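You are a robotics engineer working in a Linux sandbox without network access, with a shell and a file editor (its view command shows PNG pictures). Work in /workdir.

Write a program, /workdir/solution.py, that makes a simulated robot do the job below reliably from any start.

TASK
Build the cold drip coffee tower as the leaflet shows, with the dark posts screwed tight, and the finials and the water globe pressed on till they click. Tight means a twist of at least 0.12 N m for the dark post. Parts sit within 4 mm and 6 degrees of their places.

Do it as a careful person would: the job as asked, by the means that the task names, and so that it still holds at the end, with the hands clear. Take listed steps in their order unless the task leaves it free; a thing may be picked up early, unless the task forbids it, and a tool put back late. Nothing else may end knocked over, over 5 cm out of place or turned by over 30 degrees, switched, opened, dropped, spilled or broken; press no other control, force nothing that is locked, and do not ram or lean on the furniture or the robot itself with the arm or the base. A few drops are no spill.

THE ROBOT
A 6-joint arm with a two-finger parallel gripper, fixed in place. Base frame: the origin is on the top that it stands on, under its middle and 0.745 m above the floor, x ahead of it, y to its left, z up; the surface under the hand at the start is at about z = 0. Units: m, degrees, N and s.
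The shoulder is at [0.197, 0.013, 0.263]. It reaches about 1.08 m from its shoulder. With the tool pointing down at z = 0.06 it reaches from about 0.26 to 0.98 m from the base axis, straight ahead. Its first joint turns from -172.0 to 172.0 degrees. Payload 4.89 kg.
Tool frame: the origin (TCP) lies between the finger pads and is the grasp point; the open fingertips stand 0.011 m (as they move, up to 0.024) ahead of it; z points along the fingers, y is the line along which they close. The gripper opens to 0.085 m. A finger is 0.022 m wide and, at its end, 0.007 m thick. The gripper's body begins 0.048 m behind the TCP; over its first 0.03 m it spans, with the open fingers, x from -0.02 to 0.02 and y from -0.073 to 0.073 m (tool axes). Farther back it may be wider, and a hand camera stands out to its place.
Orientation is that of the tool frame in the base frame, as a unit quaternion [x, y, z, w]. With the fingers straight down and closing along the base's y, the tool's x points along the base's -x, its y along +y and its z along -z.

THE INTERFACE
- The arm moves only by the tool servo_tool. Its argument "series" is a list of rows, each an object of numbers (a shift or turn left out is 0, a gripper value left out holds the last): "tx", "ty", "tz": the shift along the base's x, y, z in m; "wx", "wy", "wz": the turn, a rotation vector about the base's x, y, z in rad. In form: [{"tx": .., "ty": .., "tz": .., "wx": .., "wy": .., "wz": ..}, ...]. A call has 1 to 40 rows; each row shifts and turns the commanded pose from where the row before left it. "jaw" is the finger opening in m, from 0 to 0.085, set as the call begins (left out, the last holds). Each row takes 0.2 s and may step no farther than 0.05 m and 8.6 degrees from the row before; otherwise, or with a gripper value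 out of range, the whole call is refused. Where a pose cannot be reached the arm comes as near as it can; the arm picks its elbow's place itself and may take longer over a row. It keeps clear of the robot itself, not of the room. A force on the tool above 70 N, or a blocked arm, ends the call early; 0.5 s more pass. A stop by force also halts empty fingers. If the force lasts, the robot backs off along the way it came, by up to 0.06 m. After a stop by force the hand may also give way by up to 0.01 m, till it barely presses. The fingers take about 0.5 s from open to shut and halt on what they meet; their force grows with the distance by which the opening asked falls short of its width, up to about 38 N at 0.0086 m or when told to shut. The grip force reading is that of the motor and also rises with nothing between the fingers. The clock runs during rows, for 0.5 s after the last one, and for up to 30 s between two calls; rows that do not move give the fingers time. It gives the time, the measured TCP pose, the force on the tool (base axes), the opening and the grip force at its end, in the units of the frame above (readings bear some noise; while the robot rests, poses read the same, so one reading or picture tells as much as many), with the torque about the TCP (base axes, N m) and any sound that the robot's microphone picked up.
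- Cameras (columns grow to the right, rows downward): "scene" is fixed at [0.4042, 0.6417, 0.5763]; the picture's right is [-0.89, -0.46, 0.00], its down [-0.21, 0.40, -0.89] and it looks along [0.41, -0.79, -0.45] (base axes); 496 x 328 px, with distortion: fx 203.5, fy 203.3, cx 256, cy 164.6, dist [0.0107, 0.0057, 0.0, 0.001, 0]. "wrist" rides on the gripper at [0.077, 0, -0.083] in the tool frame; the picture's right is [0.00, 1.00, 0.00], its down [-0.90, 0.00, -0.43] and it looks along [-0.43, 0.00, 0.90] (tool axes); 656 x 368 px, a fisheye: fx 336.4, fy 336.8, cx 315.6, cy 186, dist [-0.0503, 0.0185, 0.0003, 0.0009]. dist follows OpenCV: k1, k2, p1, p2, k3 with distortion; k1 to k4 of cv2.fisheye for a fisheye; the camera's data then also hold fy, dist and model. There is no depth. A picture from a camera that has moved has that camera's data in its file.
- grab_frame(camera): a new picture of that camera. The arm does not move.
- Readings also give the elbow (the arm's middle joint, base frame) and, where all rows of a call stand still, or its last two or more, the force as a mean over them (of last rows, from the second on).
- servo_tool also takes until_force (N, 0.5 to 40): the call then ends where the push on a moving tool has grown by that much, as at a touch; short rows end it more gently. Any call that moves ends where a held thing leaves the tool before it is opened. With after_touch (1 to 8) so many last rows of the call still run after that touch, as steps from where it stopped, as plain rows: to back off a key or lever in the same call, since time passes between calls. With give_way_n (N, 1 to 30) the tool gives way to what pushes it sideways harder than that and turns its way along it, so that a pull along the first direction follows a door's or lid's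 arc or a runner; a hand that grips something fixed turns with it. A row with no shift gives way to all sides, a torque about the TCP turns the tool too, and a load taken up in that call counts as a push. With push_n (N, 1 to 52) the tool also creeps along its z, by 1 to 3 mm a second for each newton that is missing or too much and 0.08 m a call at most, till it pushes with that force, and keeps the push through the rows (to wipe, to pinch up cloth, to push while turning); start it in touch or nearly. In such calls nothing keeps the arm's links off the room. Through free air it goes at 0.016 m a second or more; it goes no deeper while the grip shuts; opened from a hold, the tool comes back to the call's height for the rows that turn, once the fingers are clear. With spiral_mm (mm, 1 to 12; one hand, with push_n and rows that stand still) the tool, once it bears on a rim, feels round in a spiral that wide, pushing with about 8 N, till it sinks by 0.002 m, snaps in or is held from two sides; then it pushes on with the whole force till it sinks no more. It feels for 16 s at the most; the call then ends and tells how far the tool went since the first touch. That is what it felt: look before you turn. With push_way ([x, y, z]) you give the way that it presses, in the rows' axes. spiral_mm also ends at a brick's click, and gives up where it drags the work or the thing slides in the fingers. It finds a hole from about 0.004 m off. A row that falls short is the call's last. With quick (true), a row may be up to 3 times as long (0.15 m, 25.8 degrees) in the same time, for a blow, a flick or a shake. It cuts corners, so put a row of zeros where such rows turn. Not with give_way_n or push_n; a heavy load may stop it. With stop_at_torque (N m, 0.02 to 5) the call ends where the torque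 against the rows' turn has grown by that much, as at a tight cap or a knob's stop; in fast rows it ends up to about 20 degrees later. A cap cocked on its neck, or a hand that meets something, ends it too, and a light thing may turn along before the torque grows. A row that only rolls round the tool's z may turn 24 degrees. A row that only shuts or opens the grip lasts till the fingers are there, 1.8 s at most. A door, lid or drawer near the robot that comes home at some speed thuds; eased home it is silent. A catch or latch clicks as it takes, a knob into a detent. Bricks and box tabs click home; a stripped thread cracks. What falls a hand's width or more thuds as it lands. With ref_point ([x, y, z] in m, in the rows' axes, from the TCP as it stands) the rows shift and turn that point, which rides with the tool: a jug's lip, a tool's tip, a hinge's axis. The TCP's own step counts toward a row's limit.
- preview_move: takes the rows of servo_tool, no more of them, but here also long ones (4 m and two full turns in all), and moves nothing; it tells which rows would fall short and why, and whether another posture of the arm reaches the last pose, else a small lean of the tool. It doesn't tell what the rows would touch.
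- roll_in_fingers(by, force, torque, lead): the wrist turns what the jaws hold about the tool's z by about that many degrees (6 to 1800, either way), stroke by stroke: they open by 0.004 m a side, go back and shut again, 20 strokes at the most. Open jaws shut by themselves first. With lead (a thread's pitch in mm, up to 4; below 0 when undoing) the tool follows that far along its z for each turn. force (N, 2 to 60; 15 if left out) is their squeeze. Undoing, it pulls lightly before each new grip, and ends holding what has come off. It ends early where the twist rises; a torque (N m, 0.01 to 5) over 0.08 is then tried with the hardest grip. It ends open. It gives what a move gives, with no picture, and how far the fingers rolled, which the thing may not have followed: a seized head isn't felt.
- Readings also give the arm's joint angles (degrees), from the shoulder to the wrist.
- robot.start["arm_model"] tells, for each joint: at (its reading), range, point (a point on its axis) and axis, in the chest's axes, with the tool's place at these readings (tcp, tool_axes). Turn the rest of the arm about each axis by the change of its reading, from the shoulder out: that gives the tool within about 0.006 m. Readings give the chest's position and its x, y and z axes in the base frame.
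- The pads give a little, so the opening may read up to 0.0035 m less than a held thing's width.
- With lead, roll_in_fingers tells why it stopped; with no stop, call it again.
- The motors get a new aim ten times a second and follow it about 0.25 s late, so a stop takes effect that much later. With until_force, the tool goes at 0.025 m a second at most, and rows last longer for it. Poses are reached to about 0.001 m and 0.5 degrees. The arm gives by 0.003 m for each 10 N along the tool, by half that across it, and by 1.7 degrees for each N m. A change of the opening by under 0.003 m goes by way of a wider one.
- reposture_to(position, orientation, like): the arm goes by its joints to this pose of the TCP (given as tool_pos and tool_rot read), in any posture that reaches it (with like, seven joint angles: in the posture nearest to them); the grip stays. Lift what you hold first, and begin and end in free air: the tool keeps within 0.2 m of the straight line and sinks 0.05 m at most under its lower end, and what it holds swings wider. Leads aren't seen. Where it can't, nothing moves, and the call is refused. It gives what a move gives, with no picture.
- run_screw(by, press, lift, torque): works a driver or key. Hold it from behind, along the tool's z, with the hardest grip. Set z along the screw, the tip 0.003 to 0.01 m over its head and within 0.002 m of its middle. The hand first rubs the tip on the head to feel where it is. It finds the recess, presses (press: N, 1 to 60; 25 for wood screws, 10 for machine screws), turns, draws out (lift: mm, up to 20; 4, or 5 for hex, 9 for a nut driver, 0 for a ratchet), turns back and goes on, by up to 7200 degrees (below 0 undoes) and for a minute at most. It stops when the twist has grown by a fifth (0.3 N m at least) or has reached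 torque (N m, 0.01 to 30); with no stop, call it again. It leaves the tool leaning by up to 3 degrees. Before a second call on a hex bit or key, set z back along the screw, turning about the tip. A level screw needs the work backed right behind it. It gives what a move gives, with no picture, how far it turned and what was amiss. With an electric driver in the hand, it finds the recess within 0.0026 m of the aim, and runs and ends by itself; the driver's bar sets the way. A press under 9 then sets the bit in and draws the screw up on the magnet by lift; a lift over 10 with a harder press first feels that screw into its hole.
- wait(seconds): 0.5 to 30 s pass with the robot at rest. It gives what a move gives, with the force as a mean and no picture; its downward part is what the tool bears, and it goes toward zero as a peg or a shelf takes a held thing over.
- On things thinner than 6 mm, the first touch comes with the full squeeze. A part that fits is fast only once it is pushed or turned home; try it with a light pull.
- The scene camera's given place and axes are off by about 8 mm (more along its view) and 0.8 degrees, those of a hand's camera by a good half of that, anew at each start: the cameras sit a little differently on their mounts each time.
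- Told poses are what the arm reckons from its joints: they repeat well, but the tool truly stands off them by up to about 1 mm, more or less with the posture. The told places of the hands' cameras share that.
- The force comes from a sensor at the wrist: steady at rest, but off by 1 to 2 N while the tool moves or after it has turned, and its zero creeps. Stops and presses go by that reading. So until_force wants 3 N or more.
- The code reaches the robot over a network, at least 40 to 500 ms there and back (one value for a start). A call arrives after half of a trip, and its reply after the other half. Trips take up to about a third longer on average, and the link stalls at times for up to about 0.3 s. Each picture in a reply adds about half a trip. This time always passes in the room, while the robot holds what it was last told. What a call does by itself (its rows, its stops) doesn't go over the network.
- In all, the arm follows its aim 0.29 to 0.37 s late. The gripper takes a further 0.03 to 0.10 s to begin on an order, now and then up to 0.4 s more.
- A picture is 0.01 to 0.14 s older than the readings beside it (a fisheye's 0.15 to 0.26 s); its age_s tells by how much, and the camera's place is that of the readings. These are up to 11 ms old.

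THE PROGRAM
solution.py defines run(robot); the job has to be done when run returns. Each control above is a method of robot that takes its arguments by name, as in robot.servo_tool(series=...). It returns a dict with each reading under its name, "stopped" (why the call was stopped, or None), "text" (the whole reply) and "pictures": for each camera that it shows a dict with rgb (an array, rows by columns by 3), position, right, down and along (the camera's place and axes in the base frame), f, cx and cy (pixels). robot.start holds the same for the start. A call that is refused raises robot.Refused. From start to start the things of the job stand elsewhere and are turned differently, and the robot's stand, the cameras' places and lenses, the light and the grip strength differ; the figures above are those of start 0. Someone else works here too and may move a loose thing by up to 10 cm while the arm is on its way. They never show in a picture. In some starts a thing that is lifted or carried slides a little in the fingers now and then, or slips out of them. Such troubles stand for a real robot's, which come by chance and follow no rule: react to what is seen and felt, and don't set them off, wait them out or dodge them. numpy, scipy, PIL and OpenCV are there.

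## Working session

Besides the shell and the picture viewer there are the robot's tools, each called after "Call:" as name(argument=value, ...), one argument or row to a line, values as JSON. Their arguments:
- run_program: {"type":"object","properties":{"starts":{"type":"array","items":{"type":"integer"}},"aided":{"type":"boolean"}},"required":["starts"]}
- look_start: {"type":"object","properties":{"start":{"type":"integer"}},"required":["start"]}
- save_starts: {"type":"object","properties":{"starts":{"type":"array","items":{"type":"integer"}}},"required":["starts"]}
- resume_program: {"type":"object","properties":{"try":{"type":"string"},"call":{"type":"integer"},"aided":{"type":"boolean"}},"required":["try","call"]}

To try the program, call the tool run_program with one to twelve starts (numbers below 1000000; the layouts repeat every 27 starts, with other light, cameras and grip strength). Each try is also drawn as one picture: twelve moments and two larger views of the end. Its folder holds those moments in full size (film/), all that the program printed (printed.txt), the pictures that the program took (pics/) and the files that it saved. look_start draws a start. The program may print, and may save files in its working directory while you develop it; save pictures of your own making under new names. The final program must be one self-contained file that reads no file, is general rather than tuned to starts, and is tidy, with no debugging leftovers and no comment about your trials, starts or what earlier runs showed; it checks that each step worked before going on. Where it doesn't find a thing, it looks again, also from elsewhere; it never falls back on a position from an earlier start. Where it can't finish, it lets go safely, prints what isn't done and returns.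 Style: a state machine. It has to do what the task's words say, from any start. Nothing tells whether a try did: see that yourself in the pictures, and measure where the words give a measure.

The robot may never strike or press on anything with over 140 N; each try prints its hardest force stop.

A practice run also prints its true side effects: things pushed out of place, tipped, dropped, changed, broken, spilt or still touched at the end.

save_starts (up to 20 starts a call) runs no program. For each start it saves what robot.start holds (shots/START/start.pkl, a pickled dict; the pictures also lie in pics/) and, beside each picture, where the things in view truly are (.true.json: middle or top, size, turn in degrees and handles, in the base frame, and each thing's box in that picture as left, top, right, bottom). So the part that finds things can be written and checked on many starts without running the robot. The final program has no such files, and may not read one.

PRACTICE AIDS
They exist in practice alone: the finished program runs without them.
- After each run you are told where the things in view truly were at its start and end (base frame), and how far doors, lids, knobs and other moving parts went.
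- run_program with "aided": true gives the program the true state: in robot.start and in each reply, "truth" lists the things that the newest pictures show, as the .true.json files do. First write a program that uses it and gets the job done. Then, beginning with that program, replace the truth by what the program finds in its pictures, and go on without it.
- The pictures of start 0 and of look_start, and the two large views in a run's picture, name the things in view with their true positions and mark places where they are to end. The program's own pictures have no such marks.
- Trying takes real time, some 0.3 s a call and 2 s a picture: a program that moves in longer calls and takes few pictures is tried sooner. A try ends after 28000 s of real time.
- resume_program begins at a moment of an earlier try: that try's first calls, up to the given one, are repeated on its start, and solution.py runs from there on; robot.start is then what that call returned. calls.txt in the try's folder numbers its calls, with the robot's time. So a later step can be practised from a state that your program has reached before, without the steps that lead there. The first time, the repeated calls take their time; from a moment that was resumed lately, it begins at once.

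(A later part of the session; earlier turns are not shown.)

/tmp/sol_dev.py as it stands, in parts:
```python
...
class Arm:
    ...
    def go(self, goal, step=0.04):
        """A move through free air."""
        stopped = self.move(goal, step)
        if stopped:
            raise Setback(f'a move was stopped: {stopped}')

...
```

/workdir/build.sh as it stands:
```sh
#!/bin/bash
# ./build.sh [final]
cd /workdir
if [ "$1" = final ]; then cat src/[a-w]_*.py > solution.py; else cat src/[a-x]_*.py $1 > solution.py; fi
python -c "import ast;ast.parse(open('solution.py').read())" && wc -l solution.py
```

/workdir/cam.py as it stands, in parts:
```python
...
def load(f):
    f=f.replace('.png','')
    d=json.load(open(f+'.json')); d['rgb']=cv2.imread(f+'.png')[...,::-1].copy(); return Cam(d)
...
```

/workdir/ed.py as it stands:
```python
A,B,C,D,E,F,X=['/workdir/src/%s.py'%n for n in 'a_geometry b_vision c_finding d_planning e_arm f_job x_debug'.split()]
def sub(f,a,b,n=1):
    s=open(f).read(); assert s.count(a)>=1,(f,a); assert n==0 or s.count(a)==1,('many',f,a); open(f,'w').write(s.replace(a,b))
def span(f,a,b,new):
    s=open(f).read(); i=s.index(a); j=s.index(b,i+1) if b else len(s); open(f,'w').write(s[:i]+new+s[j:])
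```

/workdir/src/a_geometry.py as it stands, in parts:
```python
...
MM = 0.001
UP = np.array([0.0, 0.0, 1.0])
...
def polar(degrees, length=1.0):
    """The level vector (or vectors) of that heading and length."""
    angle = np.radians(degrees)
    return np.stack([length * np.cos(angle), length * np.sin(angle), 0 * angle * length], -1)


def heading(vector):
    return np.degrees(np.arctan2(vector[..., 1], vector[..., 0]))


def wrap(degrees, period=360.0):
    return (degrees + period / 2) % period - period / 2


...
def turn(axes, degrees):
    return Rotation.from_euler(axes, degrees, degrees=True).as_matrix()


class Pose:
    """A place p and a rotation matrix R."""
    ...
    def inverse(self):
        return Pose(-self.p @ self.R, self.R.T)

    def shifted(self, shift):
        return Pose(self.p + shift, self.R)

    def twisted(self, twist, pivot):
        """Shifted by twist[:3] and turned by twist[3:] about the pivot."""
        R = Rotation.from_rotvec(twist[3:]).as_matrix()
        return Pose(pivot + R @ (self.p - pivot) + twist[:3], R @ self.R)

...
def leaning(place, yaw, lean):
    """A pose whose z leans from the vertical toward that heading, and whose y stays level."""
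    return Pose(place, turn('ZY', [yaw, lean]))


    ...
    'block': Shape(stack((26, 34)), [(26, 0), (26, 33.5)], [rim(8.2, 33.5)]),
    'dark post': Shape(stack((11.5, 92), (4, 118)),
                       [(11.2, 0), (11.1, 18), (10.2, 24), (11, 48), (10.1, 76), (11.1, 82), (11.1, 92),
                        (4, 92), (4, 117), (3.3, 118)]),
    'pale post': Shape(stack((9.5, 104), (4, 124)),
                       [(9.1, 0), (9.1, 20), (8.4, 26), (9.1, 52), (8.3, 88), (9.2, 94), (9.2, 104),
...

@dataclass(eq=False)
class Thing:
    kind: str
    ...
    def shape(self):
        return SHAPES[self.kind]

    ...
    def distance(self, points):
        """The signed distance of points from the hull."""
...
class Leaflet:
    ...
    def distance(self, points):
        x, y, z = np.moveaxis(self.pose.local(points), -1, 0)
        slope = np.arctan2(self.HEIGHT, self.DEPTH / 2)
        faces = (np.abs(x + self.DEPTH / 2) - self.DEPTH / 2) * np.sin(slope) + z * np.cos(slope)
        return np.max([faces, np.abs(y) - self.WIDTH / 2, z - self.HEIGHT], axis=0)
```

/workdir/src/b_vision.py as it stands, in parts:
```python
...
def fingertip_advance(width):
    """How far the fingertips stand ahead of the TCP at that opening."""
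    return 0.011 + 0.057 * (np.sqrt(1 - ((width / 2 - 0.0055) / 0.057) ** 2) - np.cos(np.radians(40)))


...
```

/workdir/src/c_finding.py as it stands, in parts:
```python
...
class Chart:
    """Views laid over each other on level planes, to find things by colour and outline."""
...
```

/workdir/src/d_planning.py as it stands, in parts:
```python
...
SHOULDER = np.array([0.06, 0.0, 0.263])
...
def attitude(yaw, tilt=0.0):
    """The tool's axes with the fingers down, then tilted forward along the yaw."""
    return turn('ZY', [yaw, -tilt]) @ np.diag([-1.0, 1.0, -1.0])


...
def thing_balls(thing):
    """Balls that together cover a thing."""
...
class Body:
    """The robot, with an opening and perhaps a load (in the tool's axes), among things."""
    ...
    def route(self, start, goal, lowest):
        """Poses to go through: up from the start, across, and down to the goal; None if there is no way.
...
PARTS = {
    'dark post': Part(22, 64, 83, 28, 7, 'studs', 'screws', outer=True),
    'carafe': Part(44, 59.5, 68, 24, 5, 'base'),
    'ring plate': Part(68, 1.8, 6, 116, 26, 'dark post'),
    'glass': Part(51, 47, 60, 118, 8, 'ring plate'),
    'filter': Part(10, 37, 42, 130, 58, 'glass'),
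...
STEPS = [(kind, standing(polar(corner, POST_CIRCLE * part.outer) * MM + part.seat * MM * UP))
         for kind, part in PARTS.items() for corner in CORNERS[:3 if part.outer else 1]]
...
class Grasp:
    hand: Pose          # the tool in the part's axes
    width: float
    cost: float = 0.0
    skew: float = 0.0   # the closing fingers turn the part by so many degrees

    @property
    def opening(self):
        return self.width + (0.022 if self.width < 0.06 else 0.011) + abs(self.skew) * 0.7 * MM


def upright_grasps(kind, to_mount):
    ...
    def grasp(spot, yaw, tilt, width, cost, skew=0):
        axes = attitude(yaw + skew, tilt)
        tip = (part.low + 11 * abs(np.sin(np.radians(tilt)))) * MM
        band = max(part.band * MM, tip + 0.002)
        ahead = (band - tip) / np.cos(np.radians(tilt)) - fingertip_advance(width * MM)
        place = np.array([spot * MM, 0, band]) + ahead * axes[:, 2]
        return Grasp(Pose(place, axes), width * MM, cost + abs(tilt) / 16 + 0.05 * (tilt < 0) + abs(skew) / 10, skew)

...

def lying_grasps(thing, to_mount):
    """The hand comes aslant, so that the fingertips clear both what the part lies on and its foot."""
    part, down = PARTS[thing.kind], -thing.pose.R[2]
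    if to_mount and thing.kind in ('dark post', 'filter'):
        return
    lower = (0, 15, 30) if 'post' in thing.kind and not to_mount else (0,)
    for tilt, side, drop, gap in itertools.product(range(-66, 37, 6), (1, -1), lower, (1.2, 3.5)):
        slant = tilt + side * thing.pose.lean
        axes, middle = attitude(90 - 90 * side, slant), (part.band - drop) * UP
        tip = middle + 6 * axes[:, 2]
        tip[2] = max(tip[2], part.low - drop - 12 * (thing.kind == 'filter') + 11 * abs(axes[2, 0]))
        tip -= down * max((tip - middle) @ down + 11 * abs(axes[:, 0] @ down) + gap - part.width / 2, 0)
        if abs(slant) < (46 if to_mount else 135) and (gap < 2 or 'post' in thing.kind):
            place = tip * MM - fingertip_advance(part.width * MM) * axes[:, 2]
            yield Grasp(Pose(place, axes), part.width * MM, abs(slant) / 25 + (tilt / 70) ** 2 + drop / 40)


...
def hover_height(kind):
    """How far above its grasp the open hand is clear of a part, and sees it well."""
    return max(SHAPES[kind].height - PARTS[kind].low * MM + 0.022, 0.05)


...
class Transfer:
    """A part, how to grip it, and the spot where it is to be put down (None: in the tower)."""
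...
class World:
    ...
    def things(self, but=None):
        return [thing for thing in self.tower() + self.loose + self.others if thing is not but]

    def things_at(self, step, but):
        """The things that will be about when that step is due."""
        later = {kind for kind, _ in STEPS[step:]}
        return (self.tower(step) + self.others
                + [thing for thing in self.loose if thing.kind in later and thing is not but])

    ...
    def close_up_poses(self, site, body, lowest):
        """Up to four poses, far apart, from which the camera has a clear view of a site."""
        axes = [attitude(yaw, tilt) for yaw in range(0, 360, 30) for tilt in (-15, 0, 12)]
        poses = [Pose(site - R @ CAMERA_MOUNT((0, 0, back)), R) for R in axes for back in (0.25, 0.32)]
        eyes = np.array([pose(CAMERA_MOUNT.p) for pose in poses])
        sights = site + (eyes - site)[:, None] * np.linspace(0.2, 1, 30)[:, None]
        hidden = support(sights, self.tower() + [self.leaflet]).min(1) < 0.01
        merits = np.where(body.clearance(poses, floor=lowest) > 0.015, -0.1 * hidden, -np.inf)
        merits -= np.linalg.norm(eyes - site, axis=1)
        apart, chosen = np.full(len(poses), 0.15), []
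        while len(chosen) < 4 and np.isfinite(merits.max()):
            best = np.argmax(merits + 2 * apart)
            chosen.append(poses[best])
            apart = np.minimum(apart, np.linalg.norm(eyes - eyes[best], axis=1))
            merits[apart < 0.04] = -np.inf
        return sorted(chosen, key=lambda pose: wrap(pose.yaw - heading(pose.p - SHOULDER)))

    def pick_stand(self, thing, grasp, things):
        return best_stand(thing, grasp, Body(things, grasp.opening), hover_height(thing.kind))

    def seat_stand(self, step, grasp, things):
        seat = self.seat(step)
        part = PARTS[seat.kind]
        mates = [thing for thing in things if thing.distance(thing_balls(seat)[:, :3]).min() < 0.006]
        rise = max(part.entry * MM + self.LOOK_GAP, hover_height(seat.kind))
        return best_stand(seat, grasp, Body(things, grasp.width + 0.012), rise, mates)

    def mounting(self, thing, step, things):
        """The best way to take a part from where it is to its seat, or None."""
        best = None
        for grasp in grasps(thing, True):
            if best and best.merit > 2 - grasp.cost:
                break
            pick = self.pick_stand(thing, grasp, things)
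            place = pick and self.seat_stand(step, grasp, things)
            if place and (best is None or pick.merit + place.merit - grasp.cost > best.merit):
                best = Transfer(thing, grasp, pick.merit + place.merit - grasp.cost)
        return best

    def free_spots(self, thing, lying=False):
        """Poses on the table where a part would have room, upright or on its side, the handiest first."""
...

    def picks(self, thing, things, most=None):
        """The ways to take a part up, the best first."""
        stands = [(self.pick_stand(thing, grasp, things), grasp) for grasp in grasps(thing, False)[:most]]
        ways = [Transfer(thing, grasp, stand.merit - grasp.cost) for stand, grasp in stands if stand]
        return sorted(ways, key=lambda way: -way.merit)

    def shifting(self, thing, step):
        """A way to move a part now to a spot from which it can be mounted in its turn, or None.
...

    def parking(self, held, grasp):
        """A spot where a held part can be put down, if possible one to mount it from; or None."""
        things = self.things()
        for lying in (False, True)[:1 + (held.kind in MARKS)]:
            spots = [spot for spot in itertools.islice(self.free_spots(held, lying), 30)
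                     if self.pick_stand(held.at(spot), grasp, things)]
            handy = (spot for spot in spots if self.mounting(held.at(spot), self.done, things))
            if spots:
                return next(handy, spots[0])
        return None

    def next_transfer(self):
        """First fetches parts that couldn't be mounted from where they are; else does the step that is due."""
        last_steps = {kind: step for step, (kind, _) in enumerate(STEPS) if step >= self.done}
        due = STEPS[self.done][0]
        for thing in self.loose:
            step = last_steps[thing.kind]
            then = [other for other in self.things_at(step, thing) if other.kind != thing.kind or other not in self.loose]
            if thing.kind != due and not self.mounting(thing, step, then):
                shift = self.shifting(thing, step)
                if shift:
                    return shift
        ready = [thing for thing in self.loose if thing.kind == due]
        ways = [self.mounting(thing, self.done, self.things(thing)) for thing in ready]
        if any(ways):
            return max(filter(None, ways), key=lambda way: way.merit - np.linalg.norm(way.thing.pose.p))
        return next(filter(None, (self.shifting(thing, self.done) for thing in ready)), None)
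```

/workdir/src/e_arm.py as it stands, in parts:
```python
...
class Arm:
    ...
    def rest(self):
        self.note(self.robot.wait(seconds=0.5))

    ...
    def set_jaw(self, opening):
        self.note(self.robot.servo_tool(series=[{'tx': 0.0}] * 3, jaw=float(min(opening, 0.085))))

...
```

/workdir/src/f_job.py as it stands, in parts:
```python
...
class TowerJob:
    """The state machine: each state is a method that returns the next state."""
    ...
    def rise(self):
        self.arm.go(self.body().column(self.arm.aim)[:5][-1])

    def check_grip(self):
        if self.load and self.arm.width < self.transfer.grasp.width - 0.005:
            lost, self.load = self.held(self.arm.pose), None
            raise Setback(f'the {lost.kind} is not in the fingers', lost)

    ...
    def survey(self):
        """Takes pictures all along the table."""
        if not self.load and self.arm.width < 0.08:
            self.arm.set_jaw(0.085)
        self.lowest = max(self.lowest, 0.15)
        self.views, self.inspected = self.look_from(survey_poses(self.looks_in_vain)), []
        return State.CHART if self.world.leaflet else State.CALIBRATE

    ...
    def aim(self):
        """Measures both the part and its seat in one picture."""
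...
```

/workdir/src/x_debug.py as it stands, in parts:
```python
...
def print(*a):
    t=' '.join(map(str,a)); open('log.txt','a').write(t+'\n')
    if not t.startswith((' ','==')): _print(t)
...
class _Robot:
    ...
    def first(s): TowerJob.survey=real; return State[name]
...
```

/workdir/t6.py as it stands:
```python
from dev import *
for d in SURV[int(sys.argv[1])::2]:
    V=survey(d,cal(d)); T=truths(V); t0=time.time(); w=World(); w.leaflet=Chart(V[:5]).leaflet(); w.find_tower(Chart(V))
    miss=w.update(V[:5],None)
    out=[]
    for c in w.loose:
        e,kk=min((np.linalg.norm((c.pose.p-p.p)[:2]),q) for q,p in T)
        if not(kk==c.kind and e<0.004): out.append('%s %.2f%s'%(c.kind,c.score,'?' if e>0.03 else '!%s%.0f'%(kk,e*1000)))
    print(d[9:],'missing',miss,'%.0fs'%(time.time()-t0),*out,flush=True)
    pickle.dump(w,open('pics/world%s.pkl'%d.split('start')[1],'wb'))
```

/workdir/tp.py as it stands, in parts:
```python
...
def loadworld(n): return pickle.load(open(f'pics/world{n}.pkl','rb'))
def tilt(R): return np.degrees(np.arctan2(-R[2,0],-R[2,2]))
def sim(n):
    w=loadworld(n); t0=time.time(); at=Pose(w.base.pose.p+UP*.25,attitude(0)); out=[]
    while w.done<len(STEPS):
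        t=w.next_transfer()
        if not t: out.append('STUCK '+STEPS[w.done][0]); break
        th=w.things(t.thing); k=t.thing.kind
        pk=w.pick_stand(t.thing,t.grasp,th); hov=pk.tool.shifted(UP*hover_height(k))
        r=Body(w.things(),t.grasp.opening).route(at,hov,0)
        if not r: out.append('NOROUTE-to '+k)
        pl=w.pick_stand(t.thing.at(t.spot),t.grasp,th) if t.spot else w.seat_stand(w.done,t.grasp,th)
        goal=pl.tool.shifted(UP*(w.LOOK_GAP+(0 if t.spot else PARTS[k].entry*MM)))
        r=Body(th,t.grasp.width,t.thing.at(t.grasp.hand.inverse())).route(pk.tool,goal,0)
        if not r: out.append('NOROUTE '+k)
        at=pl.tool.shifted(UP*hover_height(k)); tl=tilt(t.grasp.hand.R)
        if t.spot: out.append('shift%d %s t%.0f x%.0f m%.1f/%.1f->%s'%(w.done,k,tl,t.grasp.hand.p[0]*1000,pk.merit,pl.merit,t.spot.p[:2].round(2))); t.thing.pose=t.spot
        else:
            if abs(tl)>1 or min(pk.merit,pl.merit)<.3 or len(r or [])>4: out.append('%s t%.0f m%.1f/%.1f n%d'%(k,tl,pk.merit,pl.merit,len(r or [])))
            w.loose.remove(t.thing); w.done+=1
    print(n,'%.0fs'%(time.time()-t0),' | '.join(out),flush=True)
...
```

```bash
cd /workdir; python - <<'E'
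from ed import *
sub(F,"        self.lowest = max(self.lowest, 0.15)\n","        posts_about = any('post' in kind for kind, _ in STEPS[self.world.done:])\n        self.lowest = max(self.lowest, 0.15 if posts_about else Body.CRUISE)\n")
sub(D,"for back in (0.25, 0.32)]","for back in (0.24, 0.31)]")
E
sed -i 's/w.update(V\[:5\],None)/w.update(V[:5],None,None)/' t6.py
cat > tl.py <<'E'
from tp import *
import copy
def sim(n,rng):
    w0=loadworld(n); order=[]
    while w0.done<len(STEPS):
        t=w0.next_transfer()
        if t.spot: t.thing.pose=t.spot; continue
        k=t.thing.kind
        if k in('finial','valve','pale post','dark post','filter') and (k in('valve',) or rng.random()<.4):
            w=copy.deepcopy(w0); th=w.loose[w0.loose.index(t.thing)]; others=w.things(th)
            for _ in range(200):
                lean={'valve':rng.choice([68,68,90]),'filter':112}.get(k,90); P=leaning((0,0,0),rng.uniform(0,360),lean)
                P=P.shifted(th.pose.p*[1,1,0]+rng.normal(0,.05 if 'post' in k else .02,3)*[1,1,0]-P(UP*th.shape.height/2)*[1,1,0])
                P=P.shifted(-P(th.shape.edges[:,:3])[:,2].min()*UP)
                if 'post' in k and min(o.distance(P(UP*.06)) for o in others if o.kind=='rack')<0: P=P.shifted(.0201*UP)
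                if min(o.distance(P(th.shape.edges[::20,:3])).min() for o in others)>0 and Chart.at(w.ground,P.p)>0: break
            th.pose=P; w.loose=[o for o in w.loose if o.kind!=k or o is th or ('post' in k and rng.random()<0)]
            t0=time.time(); out=[]; at=Pose(w.base.pose.p+UP*.4,attitude(0)); cu=len(w.close_up_poses(th.middle,Body(w.things(),.085),.15 if 'post' in k else .09))
            for i in range(4):
                u=w.shifting(th,w.done) if not (m:=w.mounting(th,w.done,w.things(th))) else m
                if not u: out.append('STUCK'); break
                oth=w.things(th); pk=w.pick_stand(th,u.grasp,oth)
                if not Body(w.things(),u.grasp.opening).route(at,pk.tool.shifted(UP*hover_height(k)),0): out.append('NOROUTE-to')
                pl=w.pick_stand(th.at(u.spot),u.grasp,oth) if u.spot else w.seat_stand(w.done,u.grasp,oth)
                goal=pl.tool.shifted(UP*(w.LOOK_GAP+(0 if u.spot else PARTS[k].entry*MM)))
                if not Body(oth,u.grasp.width,th.at(u.grasp.hand.inverse())).route(pk.tool,goal,0): out.append('NOROUTE')
                at=pl.tool.shifted(UP*hover_height(k))
                out.append('%s t%.0f>%.0f m%.1f/%.1f'%('mount' if not u.spot else 'lay' if u.spot.lean>1 else 'stand',tilt(pk.tool.R),tilt(pl.tool.R),pk.merit,pl.merit))
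                if not u.spot: break
                th.pose=u.spot
            print(n,k,np.round(P.p,2),'r%.2f rel%.0f'%(np.linalg.norm(P.p[:2]-[.06,0]),wrap(P.yaw-heading(P.p-SHOULDER))),'cu',cu,'%.0fs'%(time.time()-t0),' | '.join(out),flush=True)
        w0.loose.remove(t.thing); w0.done+=1
for n in range(int(sys.argv[1]),15,2): sim(n,np.random.default_rng(n))
E
(python t6.py 0 >/tmp/a0; python tl.py 0 > /tmp/b0 2>&1) & (python t6.py 1 >/tmp/a1; python tl.py 1 >/tmp/b1 2>&1); wait; cat /tmp/a0 /tmp/a1 | cut -c1-150; cat /tmp/b0 /tmp/b1
```

```text
start0 missing [] 8s finial 1.38? dark post 1.24? globe 1.20?
start2 missing [] 8s finial 1.38? dark post 1.17? globe 1.16?
start4 missing [] 8s finial 1.39? globe 1.17? dark post 1.11?
start6 missing [] 8s finial 1.34? globe 1.21? dark post 1.08?
start8 missing [] 8s finial 1.34? dark post 1.25? globe 1.20?
start10 missing [] 8s finial 1.37? dark post 1.23? globe 1.14?
start12 missing [] 8s finial 1.34? globe 1.20? dark post 1.01?
start14 missing [] 8s finial 1.34? globe 1.20? dark post 1.19?
start1 missing [] 8s finial 1.36? dark post 1.19? globe 1.14?
start3 missing [] 8s finial 1.25? dark post 1.22? globe 1.10?
start5 missing [] 8s finial 1.36? globe 1.19? dark post 1.10?
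start7 missing [] 8s finial 1.33? globe 1.18? dark post 1.01?
start9 missing [] 8s finial 1.39? globe 1.13? dark post 1.10?
start11 missing [] 8s finial 1.38? dark post 1.12? globe 1.08?
start13 missing [] 8s finial 1.38? globe 1.18? dark post 1.00?
0 dark post [ 0.71 -0.42  0.03] r0.77 rel77 cu 4 2s stand t-60>30 m0.1/1.0 | mount t-0>-0 m1.0/1.0
0 finial [0.61 0.09 0.01] r0.56 rel39 cu 4 0s mount t-60>30 m0.7/1.0
0 valve [ 0.89 -0.41  0.  ] r0.93 rel155 cu 4 3s stand t18>-50 m0.7/0.9 | mount t-0>-0 m1.0/0.7
2 dark post [ 0.72 -0.46  0.03] r0.80 rel89 cu 4 2s stand t-66>24 m0.2/1.0 | mount t-0>-0 m1.0/1.0
2 dark post [ 0.83 -0.34  0.01] r0.84 rel91 cu 4 2s stand t-54>36 m0.5/1.0 | mount t-0>-0 m1.0/1.0
2 pale post [ 0.79 -0.34  0.01] r0.81 rel-177 cu 4 5s lay t-0>-0 m0.3/0.6 | mount t-60>30 m0.5/0.8
2 pale post [ 0.83 -0.41  0.03] r0.87 rel-167 cu 4 0s STUCK
2 finial [ 0.75 -0.02  0.01] r0.70 rel67 cu 4 0s mount t-60>30 m0.6/0.9
2 valve [ 0.64 -0.06  0.  ] r0.58 rel42 cu 4 0s mount t-54>14 m0.8/0.9
4 filter [0.45 0.16 0.02] r0.42 rel113 cu 4 3s lay t-12>-12 m0.6/0.9 | stand t-66>46 m0.6/0.7 | mount t-0>-0 m1.0/0.7
4 valve [ 0.72 -0.03  0.  ] r0.66 rel135 cu 4 0s mount t36>-32 m0.7/0.9
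6 dark post [ 0.68 -0.36  0.03] r0.72 rel63 cu 4 2s stand t-42>48 m0.1/1.0 | mount t-0>-0 m1.0/1.0
6 pale post [ 0.77 -0.52  0.01] r0.88 rel67 cu 4 5s stand t0>-90 m0.7/0.8 | mount t-0>-0 m0.9/0.8
6 finial [0.46 0.13 0.01] r0.42 rel90 cu 4 0s mount t-48>42 m0.5/1.0
6 valve [ 0.81 -0.31  0.  ] r0.81 rel-24 cu 4 3s stand t12>-56 m0.5/1.0 | mount t-0>-0 m1.0/0.8
8 dark post [ 0.79 -0.26  0.03] r0.78 rel-77 cu 4 0s STUCK
8 valve [ 0.64 -0.33  0.  ] r0.66 rel-167 cu 4 3s stand t-6>-74 m0.6/1.0 | mount t-0>-0 m1.0/0.7
10 dark post [ 0.81 -0.35  0.03] r0.83 rel-178 cu 4 5s lay t-12>-12 m0.1/0.7 | stand t-66>24 m0.6/1.0 | mount t-0>-0 m1.0/1.0
10 dark post [ 0.8  -0.56  0.01] r0.93 rel-170 cu 4 0s STUCK
10 pale post [ 0.66 -0.35  0.01] r0.69 rel131 cu 4 5s lay t-12>-12 m0.5/0.9 | mount t-54>36 m0.6/1.0
10 pale post [ 0.8  -0.46  0.03] r0.88 rel160 cu 4 2s stand t30>-60 m-0.0/1.0 | mount t-0>-0 m1.0/0.9
10 finial [0.46 0.34 0.01] r0.52 rel51 cu 4 0s mount t-66>24 m0.3/1.0
10 finial [0.71 0.03 0.01] r0.65 rel162 cu 4 2s stand t36>-54 m0.7/0.8 | mount t-0>-0 m1.0/1.0
10 valve [0.69 0.   0.  ] r0.63 rel-40 cu 4 6s lay t30>30 m0.7/1.0 | mount t-54>14 m0.8/0.8
12 dark post [ 0.6  -0.37  0.01] r0.65 rel-131 cu 4 4s lay t-0>-0 m0.3/0.8 | stand t-66>24 m0.6/1.0 | mount t-0>-0 m1.0/1.0
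12 dark post [ 0.73 -0.55  0.01] r0.87 rel107 cu 4 0s STUCK
12 pale post [ 0.67 -0.42  0.03] r0.74 rel-109 cu 4 4s lay t-0>-0 m0.1/0.8 | mount t-66>24 m0.6/1.0
12 valve [ 0.94 -0.34  0.01] r0.95 rel123 cu 4 0s STUCK
14 dark post [ 0.98 -0.38  0.01] r1.00 rel-105 cu 3 0s STUCK
14 pale post [ 0.78 -0.3   0.03] r0.78 rel-91 cu 4 2s stand t12>-78 m0.1/1.0 | mount t-0>-0 m1.0/0.8
14 pale post [ 0.73 -0.52  0.03] r0.85 rel90 cu 4 0s mount t-54>36 m0.2/1.0
14 pale post [ 0.83 -0.5   0.03] r0.92 rel125 cu 4 2s stand t30>-60 m-0.1/0.9 | mount t-0>-0 m1.0/1.0
14 finial [0.6  0.19 0.01] r0.57 rel170 cu 4 4s lay t12>12 m0.7/0.7 | mount t-60>30 m0.7/1.0
14 finial [ 0.75 -0.09  0.01] r0.70 rel-174 cu 4 7s lay t-30>-30 m0.6/0.6 | lay t-42>-42 m0.7/0.8 | mount t-60>30 m0.7/1.0
14 valve [ 0.81 -0.31  0.01] r0.81 rel28 cu 4 3s stand t12>-78 m0.7/0.8 | mount t-0>-0 m0.9/0.8
1 dark post [ 0.73 -0.25  0.03] r0.71 rel-56 cu 4 5s lay t24>24 m0.3/0.6 | stand t-66>24 m0.6/1.0 | mount t-0>-0 m1.0/1.0
1 pale post [ 0.6  -0.36  0.01] r0.65 rel128 cu 4 3s stand t-24>66 m-0.2/0.8 | mount t-0>-0 m1.0/0.9
1 finial [0.59 0.1  0.01] r0.54 rel-81 cu 4 4s lay t-6>-6 m0.9/0.9 | mount t-60>30 m0.7/1.0
1 valve [ 0.88 -0.28  0.01] r0.86 rel-171 cu 4 3s stand t24>-66 m0.7/0.9 | mount t-0>-0 m1.0/0.7
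3 dark post [ 0.82 -0.35  0.01] r0.84 rel25 cu 4 2s stand t0>-90 m0.7/0.8 | mount t-0>-0 m0.9/1.0
3 filter [ 0.61 -0.01  0.02] r0.55 rel-105 cu 4 0s STUCK
3 pale post [ 0.77 -0.49  0.03] r0.86 rel54 cu 4 4s lay t-0>-0 m0.1/0.8 | mount t-66>24 m0.6/1.0
3 pale post [ 0.72 -0.43  0.01] r0.79 rel140 cu 4 5s lay t-12>-12 m0.4/0.7 | mount t-66>24 m0.6/0.9
3 pale post [ 0.89 -0.51  0.03] r0.97 rel-135 cu 4 0s STUCK
3 finial [ 0.33 -0.12  0.01] r0.30 rel164 cu 4 3s lay t-6>-6 m0.7/0.9 | mount t-54>36 m0.5/1.0
3 finial [0.74 0.01 0.01] r0.68 rel-158 cu 4 0s mount t-48>42 m0.5/0.9
3 valve [0.6  0.07 0.01] r0.55 rel-100 cu 4 0s STUCK
5 filter [ 0.73 -0.08  0.02] r0.68 rel145 cu 4 10s lay t-48>-48 m0.4/0.8 | lay t-54>-54 m0.7/0.7 | lay t-54>-54 m0.7/0.7 | lay t-54>-54 m0.7/0.7
5 pale post [ 0.81 -0.61  0.01] r0.96 rel156 cu 4 0s STUCK
5 valve [ 0.99 -0.25  0.  ] r0.97 rel100 cu 4 0s STUCK
7 filter [0.52 0.28 0.02] r0.54 rel-76 cu 4 6s lay t-42>-42 m0.7/0.9 | stand t-66>46 m0.7/0.8 | mount t-0>-0 m1.0/0.7
7 pale post [ 0.75 -0.32  0.01] r0.76 rel-105 cu 4 3s stand t-6>-96 m0.5/0.2 | mount t-0>-0 m1.0/0.8
7 finial [0.45 0.17 0.01] r0.43 rel-169 cu 4 2s stand t24>-66 m0.6/0.6 | mount t-0>-0 m1.0/1.0
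7 finial [ 0.37 -0.01  0.01] r0.31 rel139 cu 4 4s lay t0>-0 m0.7/0.9 | mount t-60>30 m0.6/1.0
7 valve [0.59 0.13 0.01] r0.55 rel-131 cu 4 5s lay t-12>-12 m0.7/0.8 | mount t-60>30 m0.6/0.8
9 dark post [ 0.84 -0.35  0.01] r0.86 rel26 cu 4 4s lay t6>6 m0.5/0.9 | stand t-60>30 m0.7/1.0 | mount t-0>-0 m1.0/1.0
9 filter [0.6  0.06 0.02] r0.54 rel-100 cu 4 2s stand t30>-82 m0.5/0.7 | mount t-0>-0 m1.0/0.7
9 valve [ 0.98 -0.24  0.01] r0.95 rel148 cu 4 0s STUCK
11 dark post [ 0.7  -0.29  0.01] r0.71 rel34 cu 4 1s stand t36>-54 m-0.3/0.9 | mount t-0>-0 m1.0/1.0
11 pale post [ 0.86 -0.3   0.01] r0.86 rel166 cu 4 4s lay t-30>-30 m0.7/0.9 | mount t-48>42 m0.2/1.0
11 finial [0.68 0.05 0.01] r0.62 rel-139 cu 4 0s mount t-48>42 m0.5/1.0
11 valve [ 0.45 -0.12  0.  ] r0.41 rel30 cu 4 3s stand t-18>50 m0.7/0.7 | mount t-0>-0 m1.0/0.7
13 filter [0.48 0.21 0.02] r0.47 rel-46 cu 4 0s STUCK
13 pale post [ 0.73 -0.28  0.03] r0.72 rel15 cu 4 2s stand t18>-72 m0.2/0.9 | mount t-0>-0 m1.0/0.8
13 finial [0.41 0.13 0.01] r0.38 rel178 cu 4 3s lay t-12>-12 m0.6/1.0 | mount t-60>30 m0.7/1.0
13 finial [0.45 0.11 0.01] r0.41 rel-110 cu 4 0s mount t-48>42 m0.4/0.9
13 valve [0.69 0.07 0.  ] r0.63 rel158 cu 4 0s mount t30>-38 m1.0/0.9
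```

```bash
cd /workdir; python - <<'E'
from ed import *
span(D,"def lying_grasps(thing","@dataclass\nclass Stand",'''def lying_grasps(thing, purpose):
    """The hand comes aslant, so that the fingertips clear both what the part lies on and its foot."""
    part, down, post = PARTS[thing.kind], -thing.pose.R[2], 'post' in thing.kind
    if purpose == 'mount' and thing.kind in ('dark post', 'filter'):
        return
    least, most = {'mount': (-46, 46), 'stand': (-80, 48), 'lay': (-135, 135)}[purpose]
    ways = itertools.product(range(-66, 37, 6), (1, -1), (0, -10, 10, -20, 20) if purpose == 'lay' else (0,),
                             (0, 15, 30, 45) if post and purpose != 'mount' else (0,), (1.2, 3.5)[:1 + post])
    for tilt, side, roll, lower, gap in ways:
        slant, spare = tilt + side * thing.pose.lean, 8 if purpose == 'lay' else 14
        axes, middle = turn('z', roll) @ attitude(90 - 90 * side, slant), (part.band - lower) * UP
        tip = middle + 6 * axes[:, 2]
        tip[2] = max(tip[2], part.low - lower - 12 * (thing.kind == 'filter') + 11 * abs(axes[2, 0]))
        corner = np.abs(down @ axes[:, :2]) @ [11, (part.width + spare) / 2 + 7]
        tip -= down * max((tip - middle) @ down + corner + gap - part.width / 2, 0)
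        if least < slant < most and (roll == 0 or abs(tilt) < 20 and (tip - middle) @ axes[:, 2] > 1):
            place = tip * MM - fingertip_advance(part.width * MM) * axes[:, 2]
            cost = abs(slant) / 25 * (purpose != 'lay') + (tilt / 70) ** 2 + abs(roll) / 20 + lower / 50
            yield Grasp(Pose(place, axes), part.width * MM, cost, spare=spare * MM)


def grasps(thing, purpose):
    """The ways to hold a part in order to 'mount' it, or to 'stand' or 'lay' it elsewhere; the best first."""
    found = lying_grasps(thing, purpose) if thing.lying else upright_grasps(thing.kind, purpose == 'mount')
    return sorted(found, key=lambda grasp: grasp.cost)


''')
sub(D,'''    skew: float = 0.0   # the closing fingers turn the part by so many degrees
''','''    skew: float = 0.0   # the closing fingers turn the part by so many degrees
    spare: float = 0.022
''')
sub(D,"return self.width + (0.022 if self.width < 0.06 else 0.011) + abs(self.skew) * 0.7 * MM","return min(self.width + self.spare + abs(self.skew) * 0.7 * MM, 0.079)")
sub(D,"grasps(thing, True):","grasps(thing, 'mount'):")
span(D,"    def picks(self","    def parking",'''    def picks(self, thing, purpose, things, most=None):
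        """The ways to take a part up, the best first."""
        stands = [(self.pick_stand(thing, grasp, things), grasp) for grasp in grasps(thing, purpose)[:most]]
        ways = [Transfer(thing, grasp, stand.merit - grasp.cost) for stand, grasp in stands if stand]
        return sorted(ways, key=lambda way: -way.merit)

    def shifting(self, thing, step):
        """A way to move a part now to a spot from which it can be mounted in its turn, or None.

        A lying part is laid where it is handier if it can't be stood up at once; so is the valve,
        which hardly stands on its tip.
        """
        now, then = self.things(thing), self.things_at(step, thing)
        purposes = ['stand'] if not thing.lying else ['lay', 'stand'] if thing.kind == 'valve' else ['stand', 'lay']
        for purpose in purposes:
            picks, best = self.picks(thing, purpose, now)[:5], None
            for spot in itertools.islice(self.free_spots(thing, purpose == 'lay'), 50 if picks else 0):
                there = thing.at(spot)
                later = self.mounting(there, step, then)
                if purpose == 'lay' and not later and thing.kind != 'valve':
                    later = next(iter(self.picks(there, 'stand', now, 8)), None)
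                for pick in picks if later else ():
                    put = self.pick_stand(there, pick.grasp, now)
                    if put and (best is None or pick.merit + put.merit + later.merit > best.merit + 0.15):
                        best = Transfer(thing, pick.grasp, pick.merit + put.merit + later.merit, spot)
            if best:
                return best
        return None

''')
s=open('tl.py').read()
s=s.replace("out.append('STUCK'); break","out.append('STUCK '+str(sorted([(round(float(o.distance(th.pose(th.shape.edges[::9,:3])).min()),3),o.kind) for o in w.things(th)])[:2])+' picks %d'%len(w.picks(th,'lay',w.things(th)))); break")
open('tl.py','w').write(s)
E
(python tl.py 0 > /tmp/b0 2>&1) & (python tl.py 1 >/tmp/b1 2>&1); wait; cat /tmp/b0 /tmp/b1 | grep -E "STUCK|NOROUTE|valve|filter|lay.*lay|Error"; cat /tmp/b0 /tmp/b1 | wc -l
```

```text
0 valve [ 0.89 -0.41  0.  ] r0.93 rel155 cu 4 2s lay t12>12 m0.8/0.7 | mount t-48>20 m0.8/0.8
2 valve [ 0.64 -0.06  0.  ] r0.58 rel42 cu 4 0s mount t-54>14 m0.8/0.9
4 filter [0.45 0.16 0.02] r0.42 rel113 cu 4 1s lay t-0>0 m0.7/0.9 | stand t-66>46 m0.6/0.7 | mount t-0>-0 m1.0/0.7
4 valve [ 0.72 -0.03  0.  ] r0.66 rel135 cu 4 0s mount t36>-32 m0.7/0.9
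6 valve [ 0.81 -0.31  0.  ] r0.81 rel-24 cu 4 2s lay t-12>-12 m0.9/0.9 | mount t-48>20 m0.8/0.9
8 valve [ 0.64 -0.33  0.  ] r0.66 rel-167 cu 4 3s lay t-6>-6 m0.7/0.6 | mount t-54>14 m0.7/0.8
10 valve [0.69 0.   0.  ] r0.63 rel-40 cu 4 4s lay t30>30 m0.7/1.0 | mount t-54>14 m0.8/0.8
12 dark post [ 0.73 -0.55  0.01] r0.87 rel107 cu 4 1s STUCK [(-0.0, 'rack'), (0.024, 'ring plate')] picks 0
12 valve [ 0.94 -0.34  0.01] r0.95 rel123 cu 4 1s lay t6>6 m0.7/0.7 | mount t-54>36 m0.7/0.8
14 finial [ 0.75 -0.09  0.01] r0.70 rel-174 cu 4 4s lay t-30>-30 m0.3/0.6 | lay t18>18 m1.0/1.0 | mount t-54>36 m0.8/0.9
14 valve [ 0.81 -0.31  0.01] r0.81 rel28 cu 4 1s lay t-12>-12 m0.9/0.5 | mount t-48>42 m0.8/0.7
1 valve [ 0.88 -0.28  0.01] r0.86 rel-171 cu 4 1s lay t6>6 m1.0/0.7 | mount t-60>30 m0.6/0.8
3 filter [ 0.61 -0.01  0.02] r0.55 rel-105 cu 4 0s STUCK [(0.009, 'finial'), (0.024, 'globe')] picks 0
3 valve [0.6  0.07 0.01] r0.55 rel-100 cu 4 0s STUCK [(0.009, 'globe'), (0.147, 'lid')] picks 0
5 filter [ 0.73 -0.08  0.02] r0.68 rel145 cu 4 1s lay t-18>-18 m0.7/1.0 | stand t36>-76 m0.7/0.8 | mount t-0>-0 m1.0/0.7
5 valve [ 0.99 -0.25  0.  ] r0.97 rel100 cu 4 0s STUCK [(0.179, 'rack'), (0.194, 'block')] picks 0
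7 filter [0.52 0.28 0.02] r0.54 rel-76 cu 4 2s stand t36>-76 m0.4/0.9 | mount t-0>-0 m1.0/0.7
7 valve [0.59 0.13 0.01] r0.55 rel-131 cu 4 2s lay t-12>-12 m0.7/0.8 | mount t-60>30 m0.6/0.8
9 filter [0.6  0.06 0.02] r0.54 rel-100 cu 4 1s stand t36>-76 m-0.2/0.9 | mount t-0>-0 m1.0/0.7
9 valve [ 0.98 -0.24  0.01] r0.95 rel148 cu 4 2s lay t-6>-6 m0.8/0.4 | NOROUTE-to | mount t-54>36 m0.7/0.8
11 valve [ 0.45 -0.12  0.  ] r0.41 rel30 cu 4 3s lay t-6>-6 m0.9/0.8 | mount t-66>2 m0.6/0.7
13 filter [0.48 0.21 0.02] r0.47 rel-46 cu 4 0s STUCK [(-0.0, 'valve plate'), (0.092, 'finial')] picks 0
13 valve [0.69 0.07 0.  ] r0.63 rel158 cu 4 0s mount t30>-38 m1.0/0.9
67
```

```bash
cd /workdir; python - <<'E'
from ed import *
span(D,"        return next(filter(None, (self.shifting(thing, self.done) for thing in ready)), None)",None,'''        in_the_way = [other for other in self.loose if other.kind != due
                      and any(other.distance(thing_balls(thing)[:, :3]).min() < 0.05 for thing in ready)]
        shifts = (self.shifting(thing, last_steps[thing.kind]) for thing in ready + in_the_way)
        return next(filter(None, shifts), None)
''')
sub(D,'"""First fetches parts that couldn\'t be mounted from where they are; else does the step that is due."""','''"""First fetches parts that couldn't be mounted from where they are; else does the step that is due.

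        If its part can't be mounted as it is, that part or one that is in its way is shifted.
        """''')
E
cat > drop.py <<'E'

# ---- development only: drops of my own, to practise the recovery
_rng=None; _plan={}
_carry=TowerJob.carry
def _carry2(s):
    global _rng
    if _rng is None:
        _rng=np.random.default_rng(int(abs(s.world.base.pose.p[0]*1e6)))
        for steps,p in (((0,1,2),.45),((8,9,10),.6),((6,),.2),((12,13,14),1),((15,),1)):
            if _rng.random()<p: _plan[int(_rng.choice(steps))]=1
        print('plan of own drops',sorted(_plan))
    if s.load and s.load.kind==STEPS[s.world.done][0] and _plan.pop(s.world.done,0):
        k=s.load.kind; post='post' in k
        s.arm.go(s.arm.aim.shifted(UP*(.035 if post else .03)),.02); s.check_grip()
        ang=np.radians(_rng.uniform(2,7) if post else 25 if k=='valve' else 40)*-1
        side=polar(_rng.uniform(0,360),.012)
        s.arm.go(s.arm.aim.twisted(np.r_[side+UP*(0 if post else .01),-ang*s.arm.aim.R[:,1]],s.arm.aim.p),.02)
        print('OWN DROP',k); s.arm.set_jaw(s.arm.width+.012); s.arm.rest(); s.rise(); s.arm.set_jaw(0); s.check_grip()
    return _carry(s)
TowerJob.carry=_carry2
E
./build.sh drop.py; cp -r src keep/src_v4a
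```

```text
1973 solution.py
```

```bash
cd /workdir; ls; wc -l src/*.py; cat build.sh; cat drop.py
```

```text
ba0.py
build.sh
cal0.npy
cals.pkl
cam.py
dev.py
drop.py
e1.py
e2.py
e3.py
e4.py
ed.py
keep
kin.py
lay.py
lib0.py
lib1.py
mk.sh
mont.py
ortho0.py
pics
pk.py
prof.py
reach.py
resume.sh
runs
shots
sm.py
solution.py
src
start0
t1.py
t10.py
t11.py
t12.py
t13.py
t14.py
t15.py
t16.py
t17.py
t18.py
t19.py
t2.py
t20.py
t21.py
t22.py
t23.py
t3.py
t4.py
t5.py
t6.py
t7.py
t8.py
t9.py
tl.py
tp.py
truth.py
tune.py
vw.py
  313 src/a_geometry.py
  273 src/b_vision.py
  244 src/c_finding.py
  540 src/d_planning.py
   82 src/e_arm.py
  391 src/f_job.py
  110 src/x_debug.py
 1953 total
#!/bin/bash
# ./build.sh [final]
cd /workdir
if [ "$1" = final ]; then cat src/[a-w]_*.py > solution.py; else cat src/[a-x]_*.py $1 > solution.py; fi
python -c "import ast;ast.parse(open('solution.py').read())" && wc -l solution.py

# ---- development only: drops of my own, to practise the recovery
_rng=None; _plan={}
_carry=TowerJob.carry
def _carry2(s):
    global _rng
    if _rng is None:
        _rng=np.random.default_rng(int(abs(s.world.base.pose.p[0]*1e6)))
        for steps,p in (((0,1,2),.45),((8,9,10),.6),((6,),.2),((12,13,14),1),((15,),1)):
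            if _rng.random()<p: _plan[int(_rng.choice(steps))]=1
        print('plan of own drops',sorted(_plan))
    if s.load and s.load.kind==STEPS[s.world.done][0] and _plan.pop(s.world.done,0):
        k=s.load.kind; post='post' in k
        s.arm.go(s.arm.aim.shifted(UP*(.035 if post else .03)),.02); s.check_grip()
        ang=np.radians(_rng.uniform(2,7) if post else 25 if k=='valve' else 40)*-1
        side=polar(_rng.uniform(0,360),.012)
        s.arm.go(s.arm.aim.twisted(np.r_[side+UP*(0 if post else .01),-ang*s.arm.aim.R[:,1]],s.arm.aim.p),.02)
        print('OWN DROP',k); s.arm.set_jaw(s.arm.width+.012); s.arm.rest(); s.rise(); s.arm.set_jaw(0); s.check_grip()
    return _carry(s)
TowerJob.carry=_carry2
```

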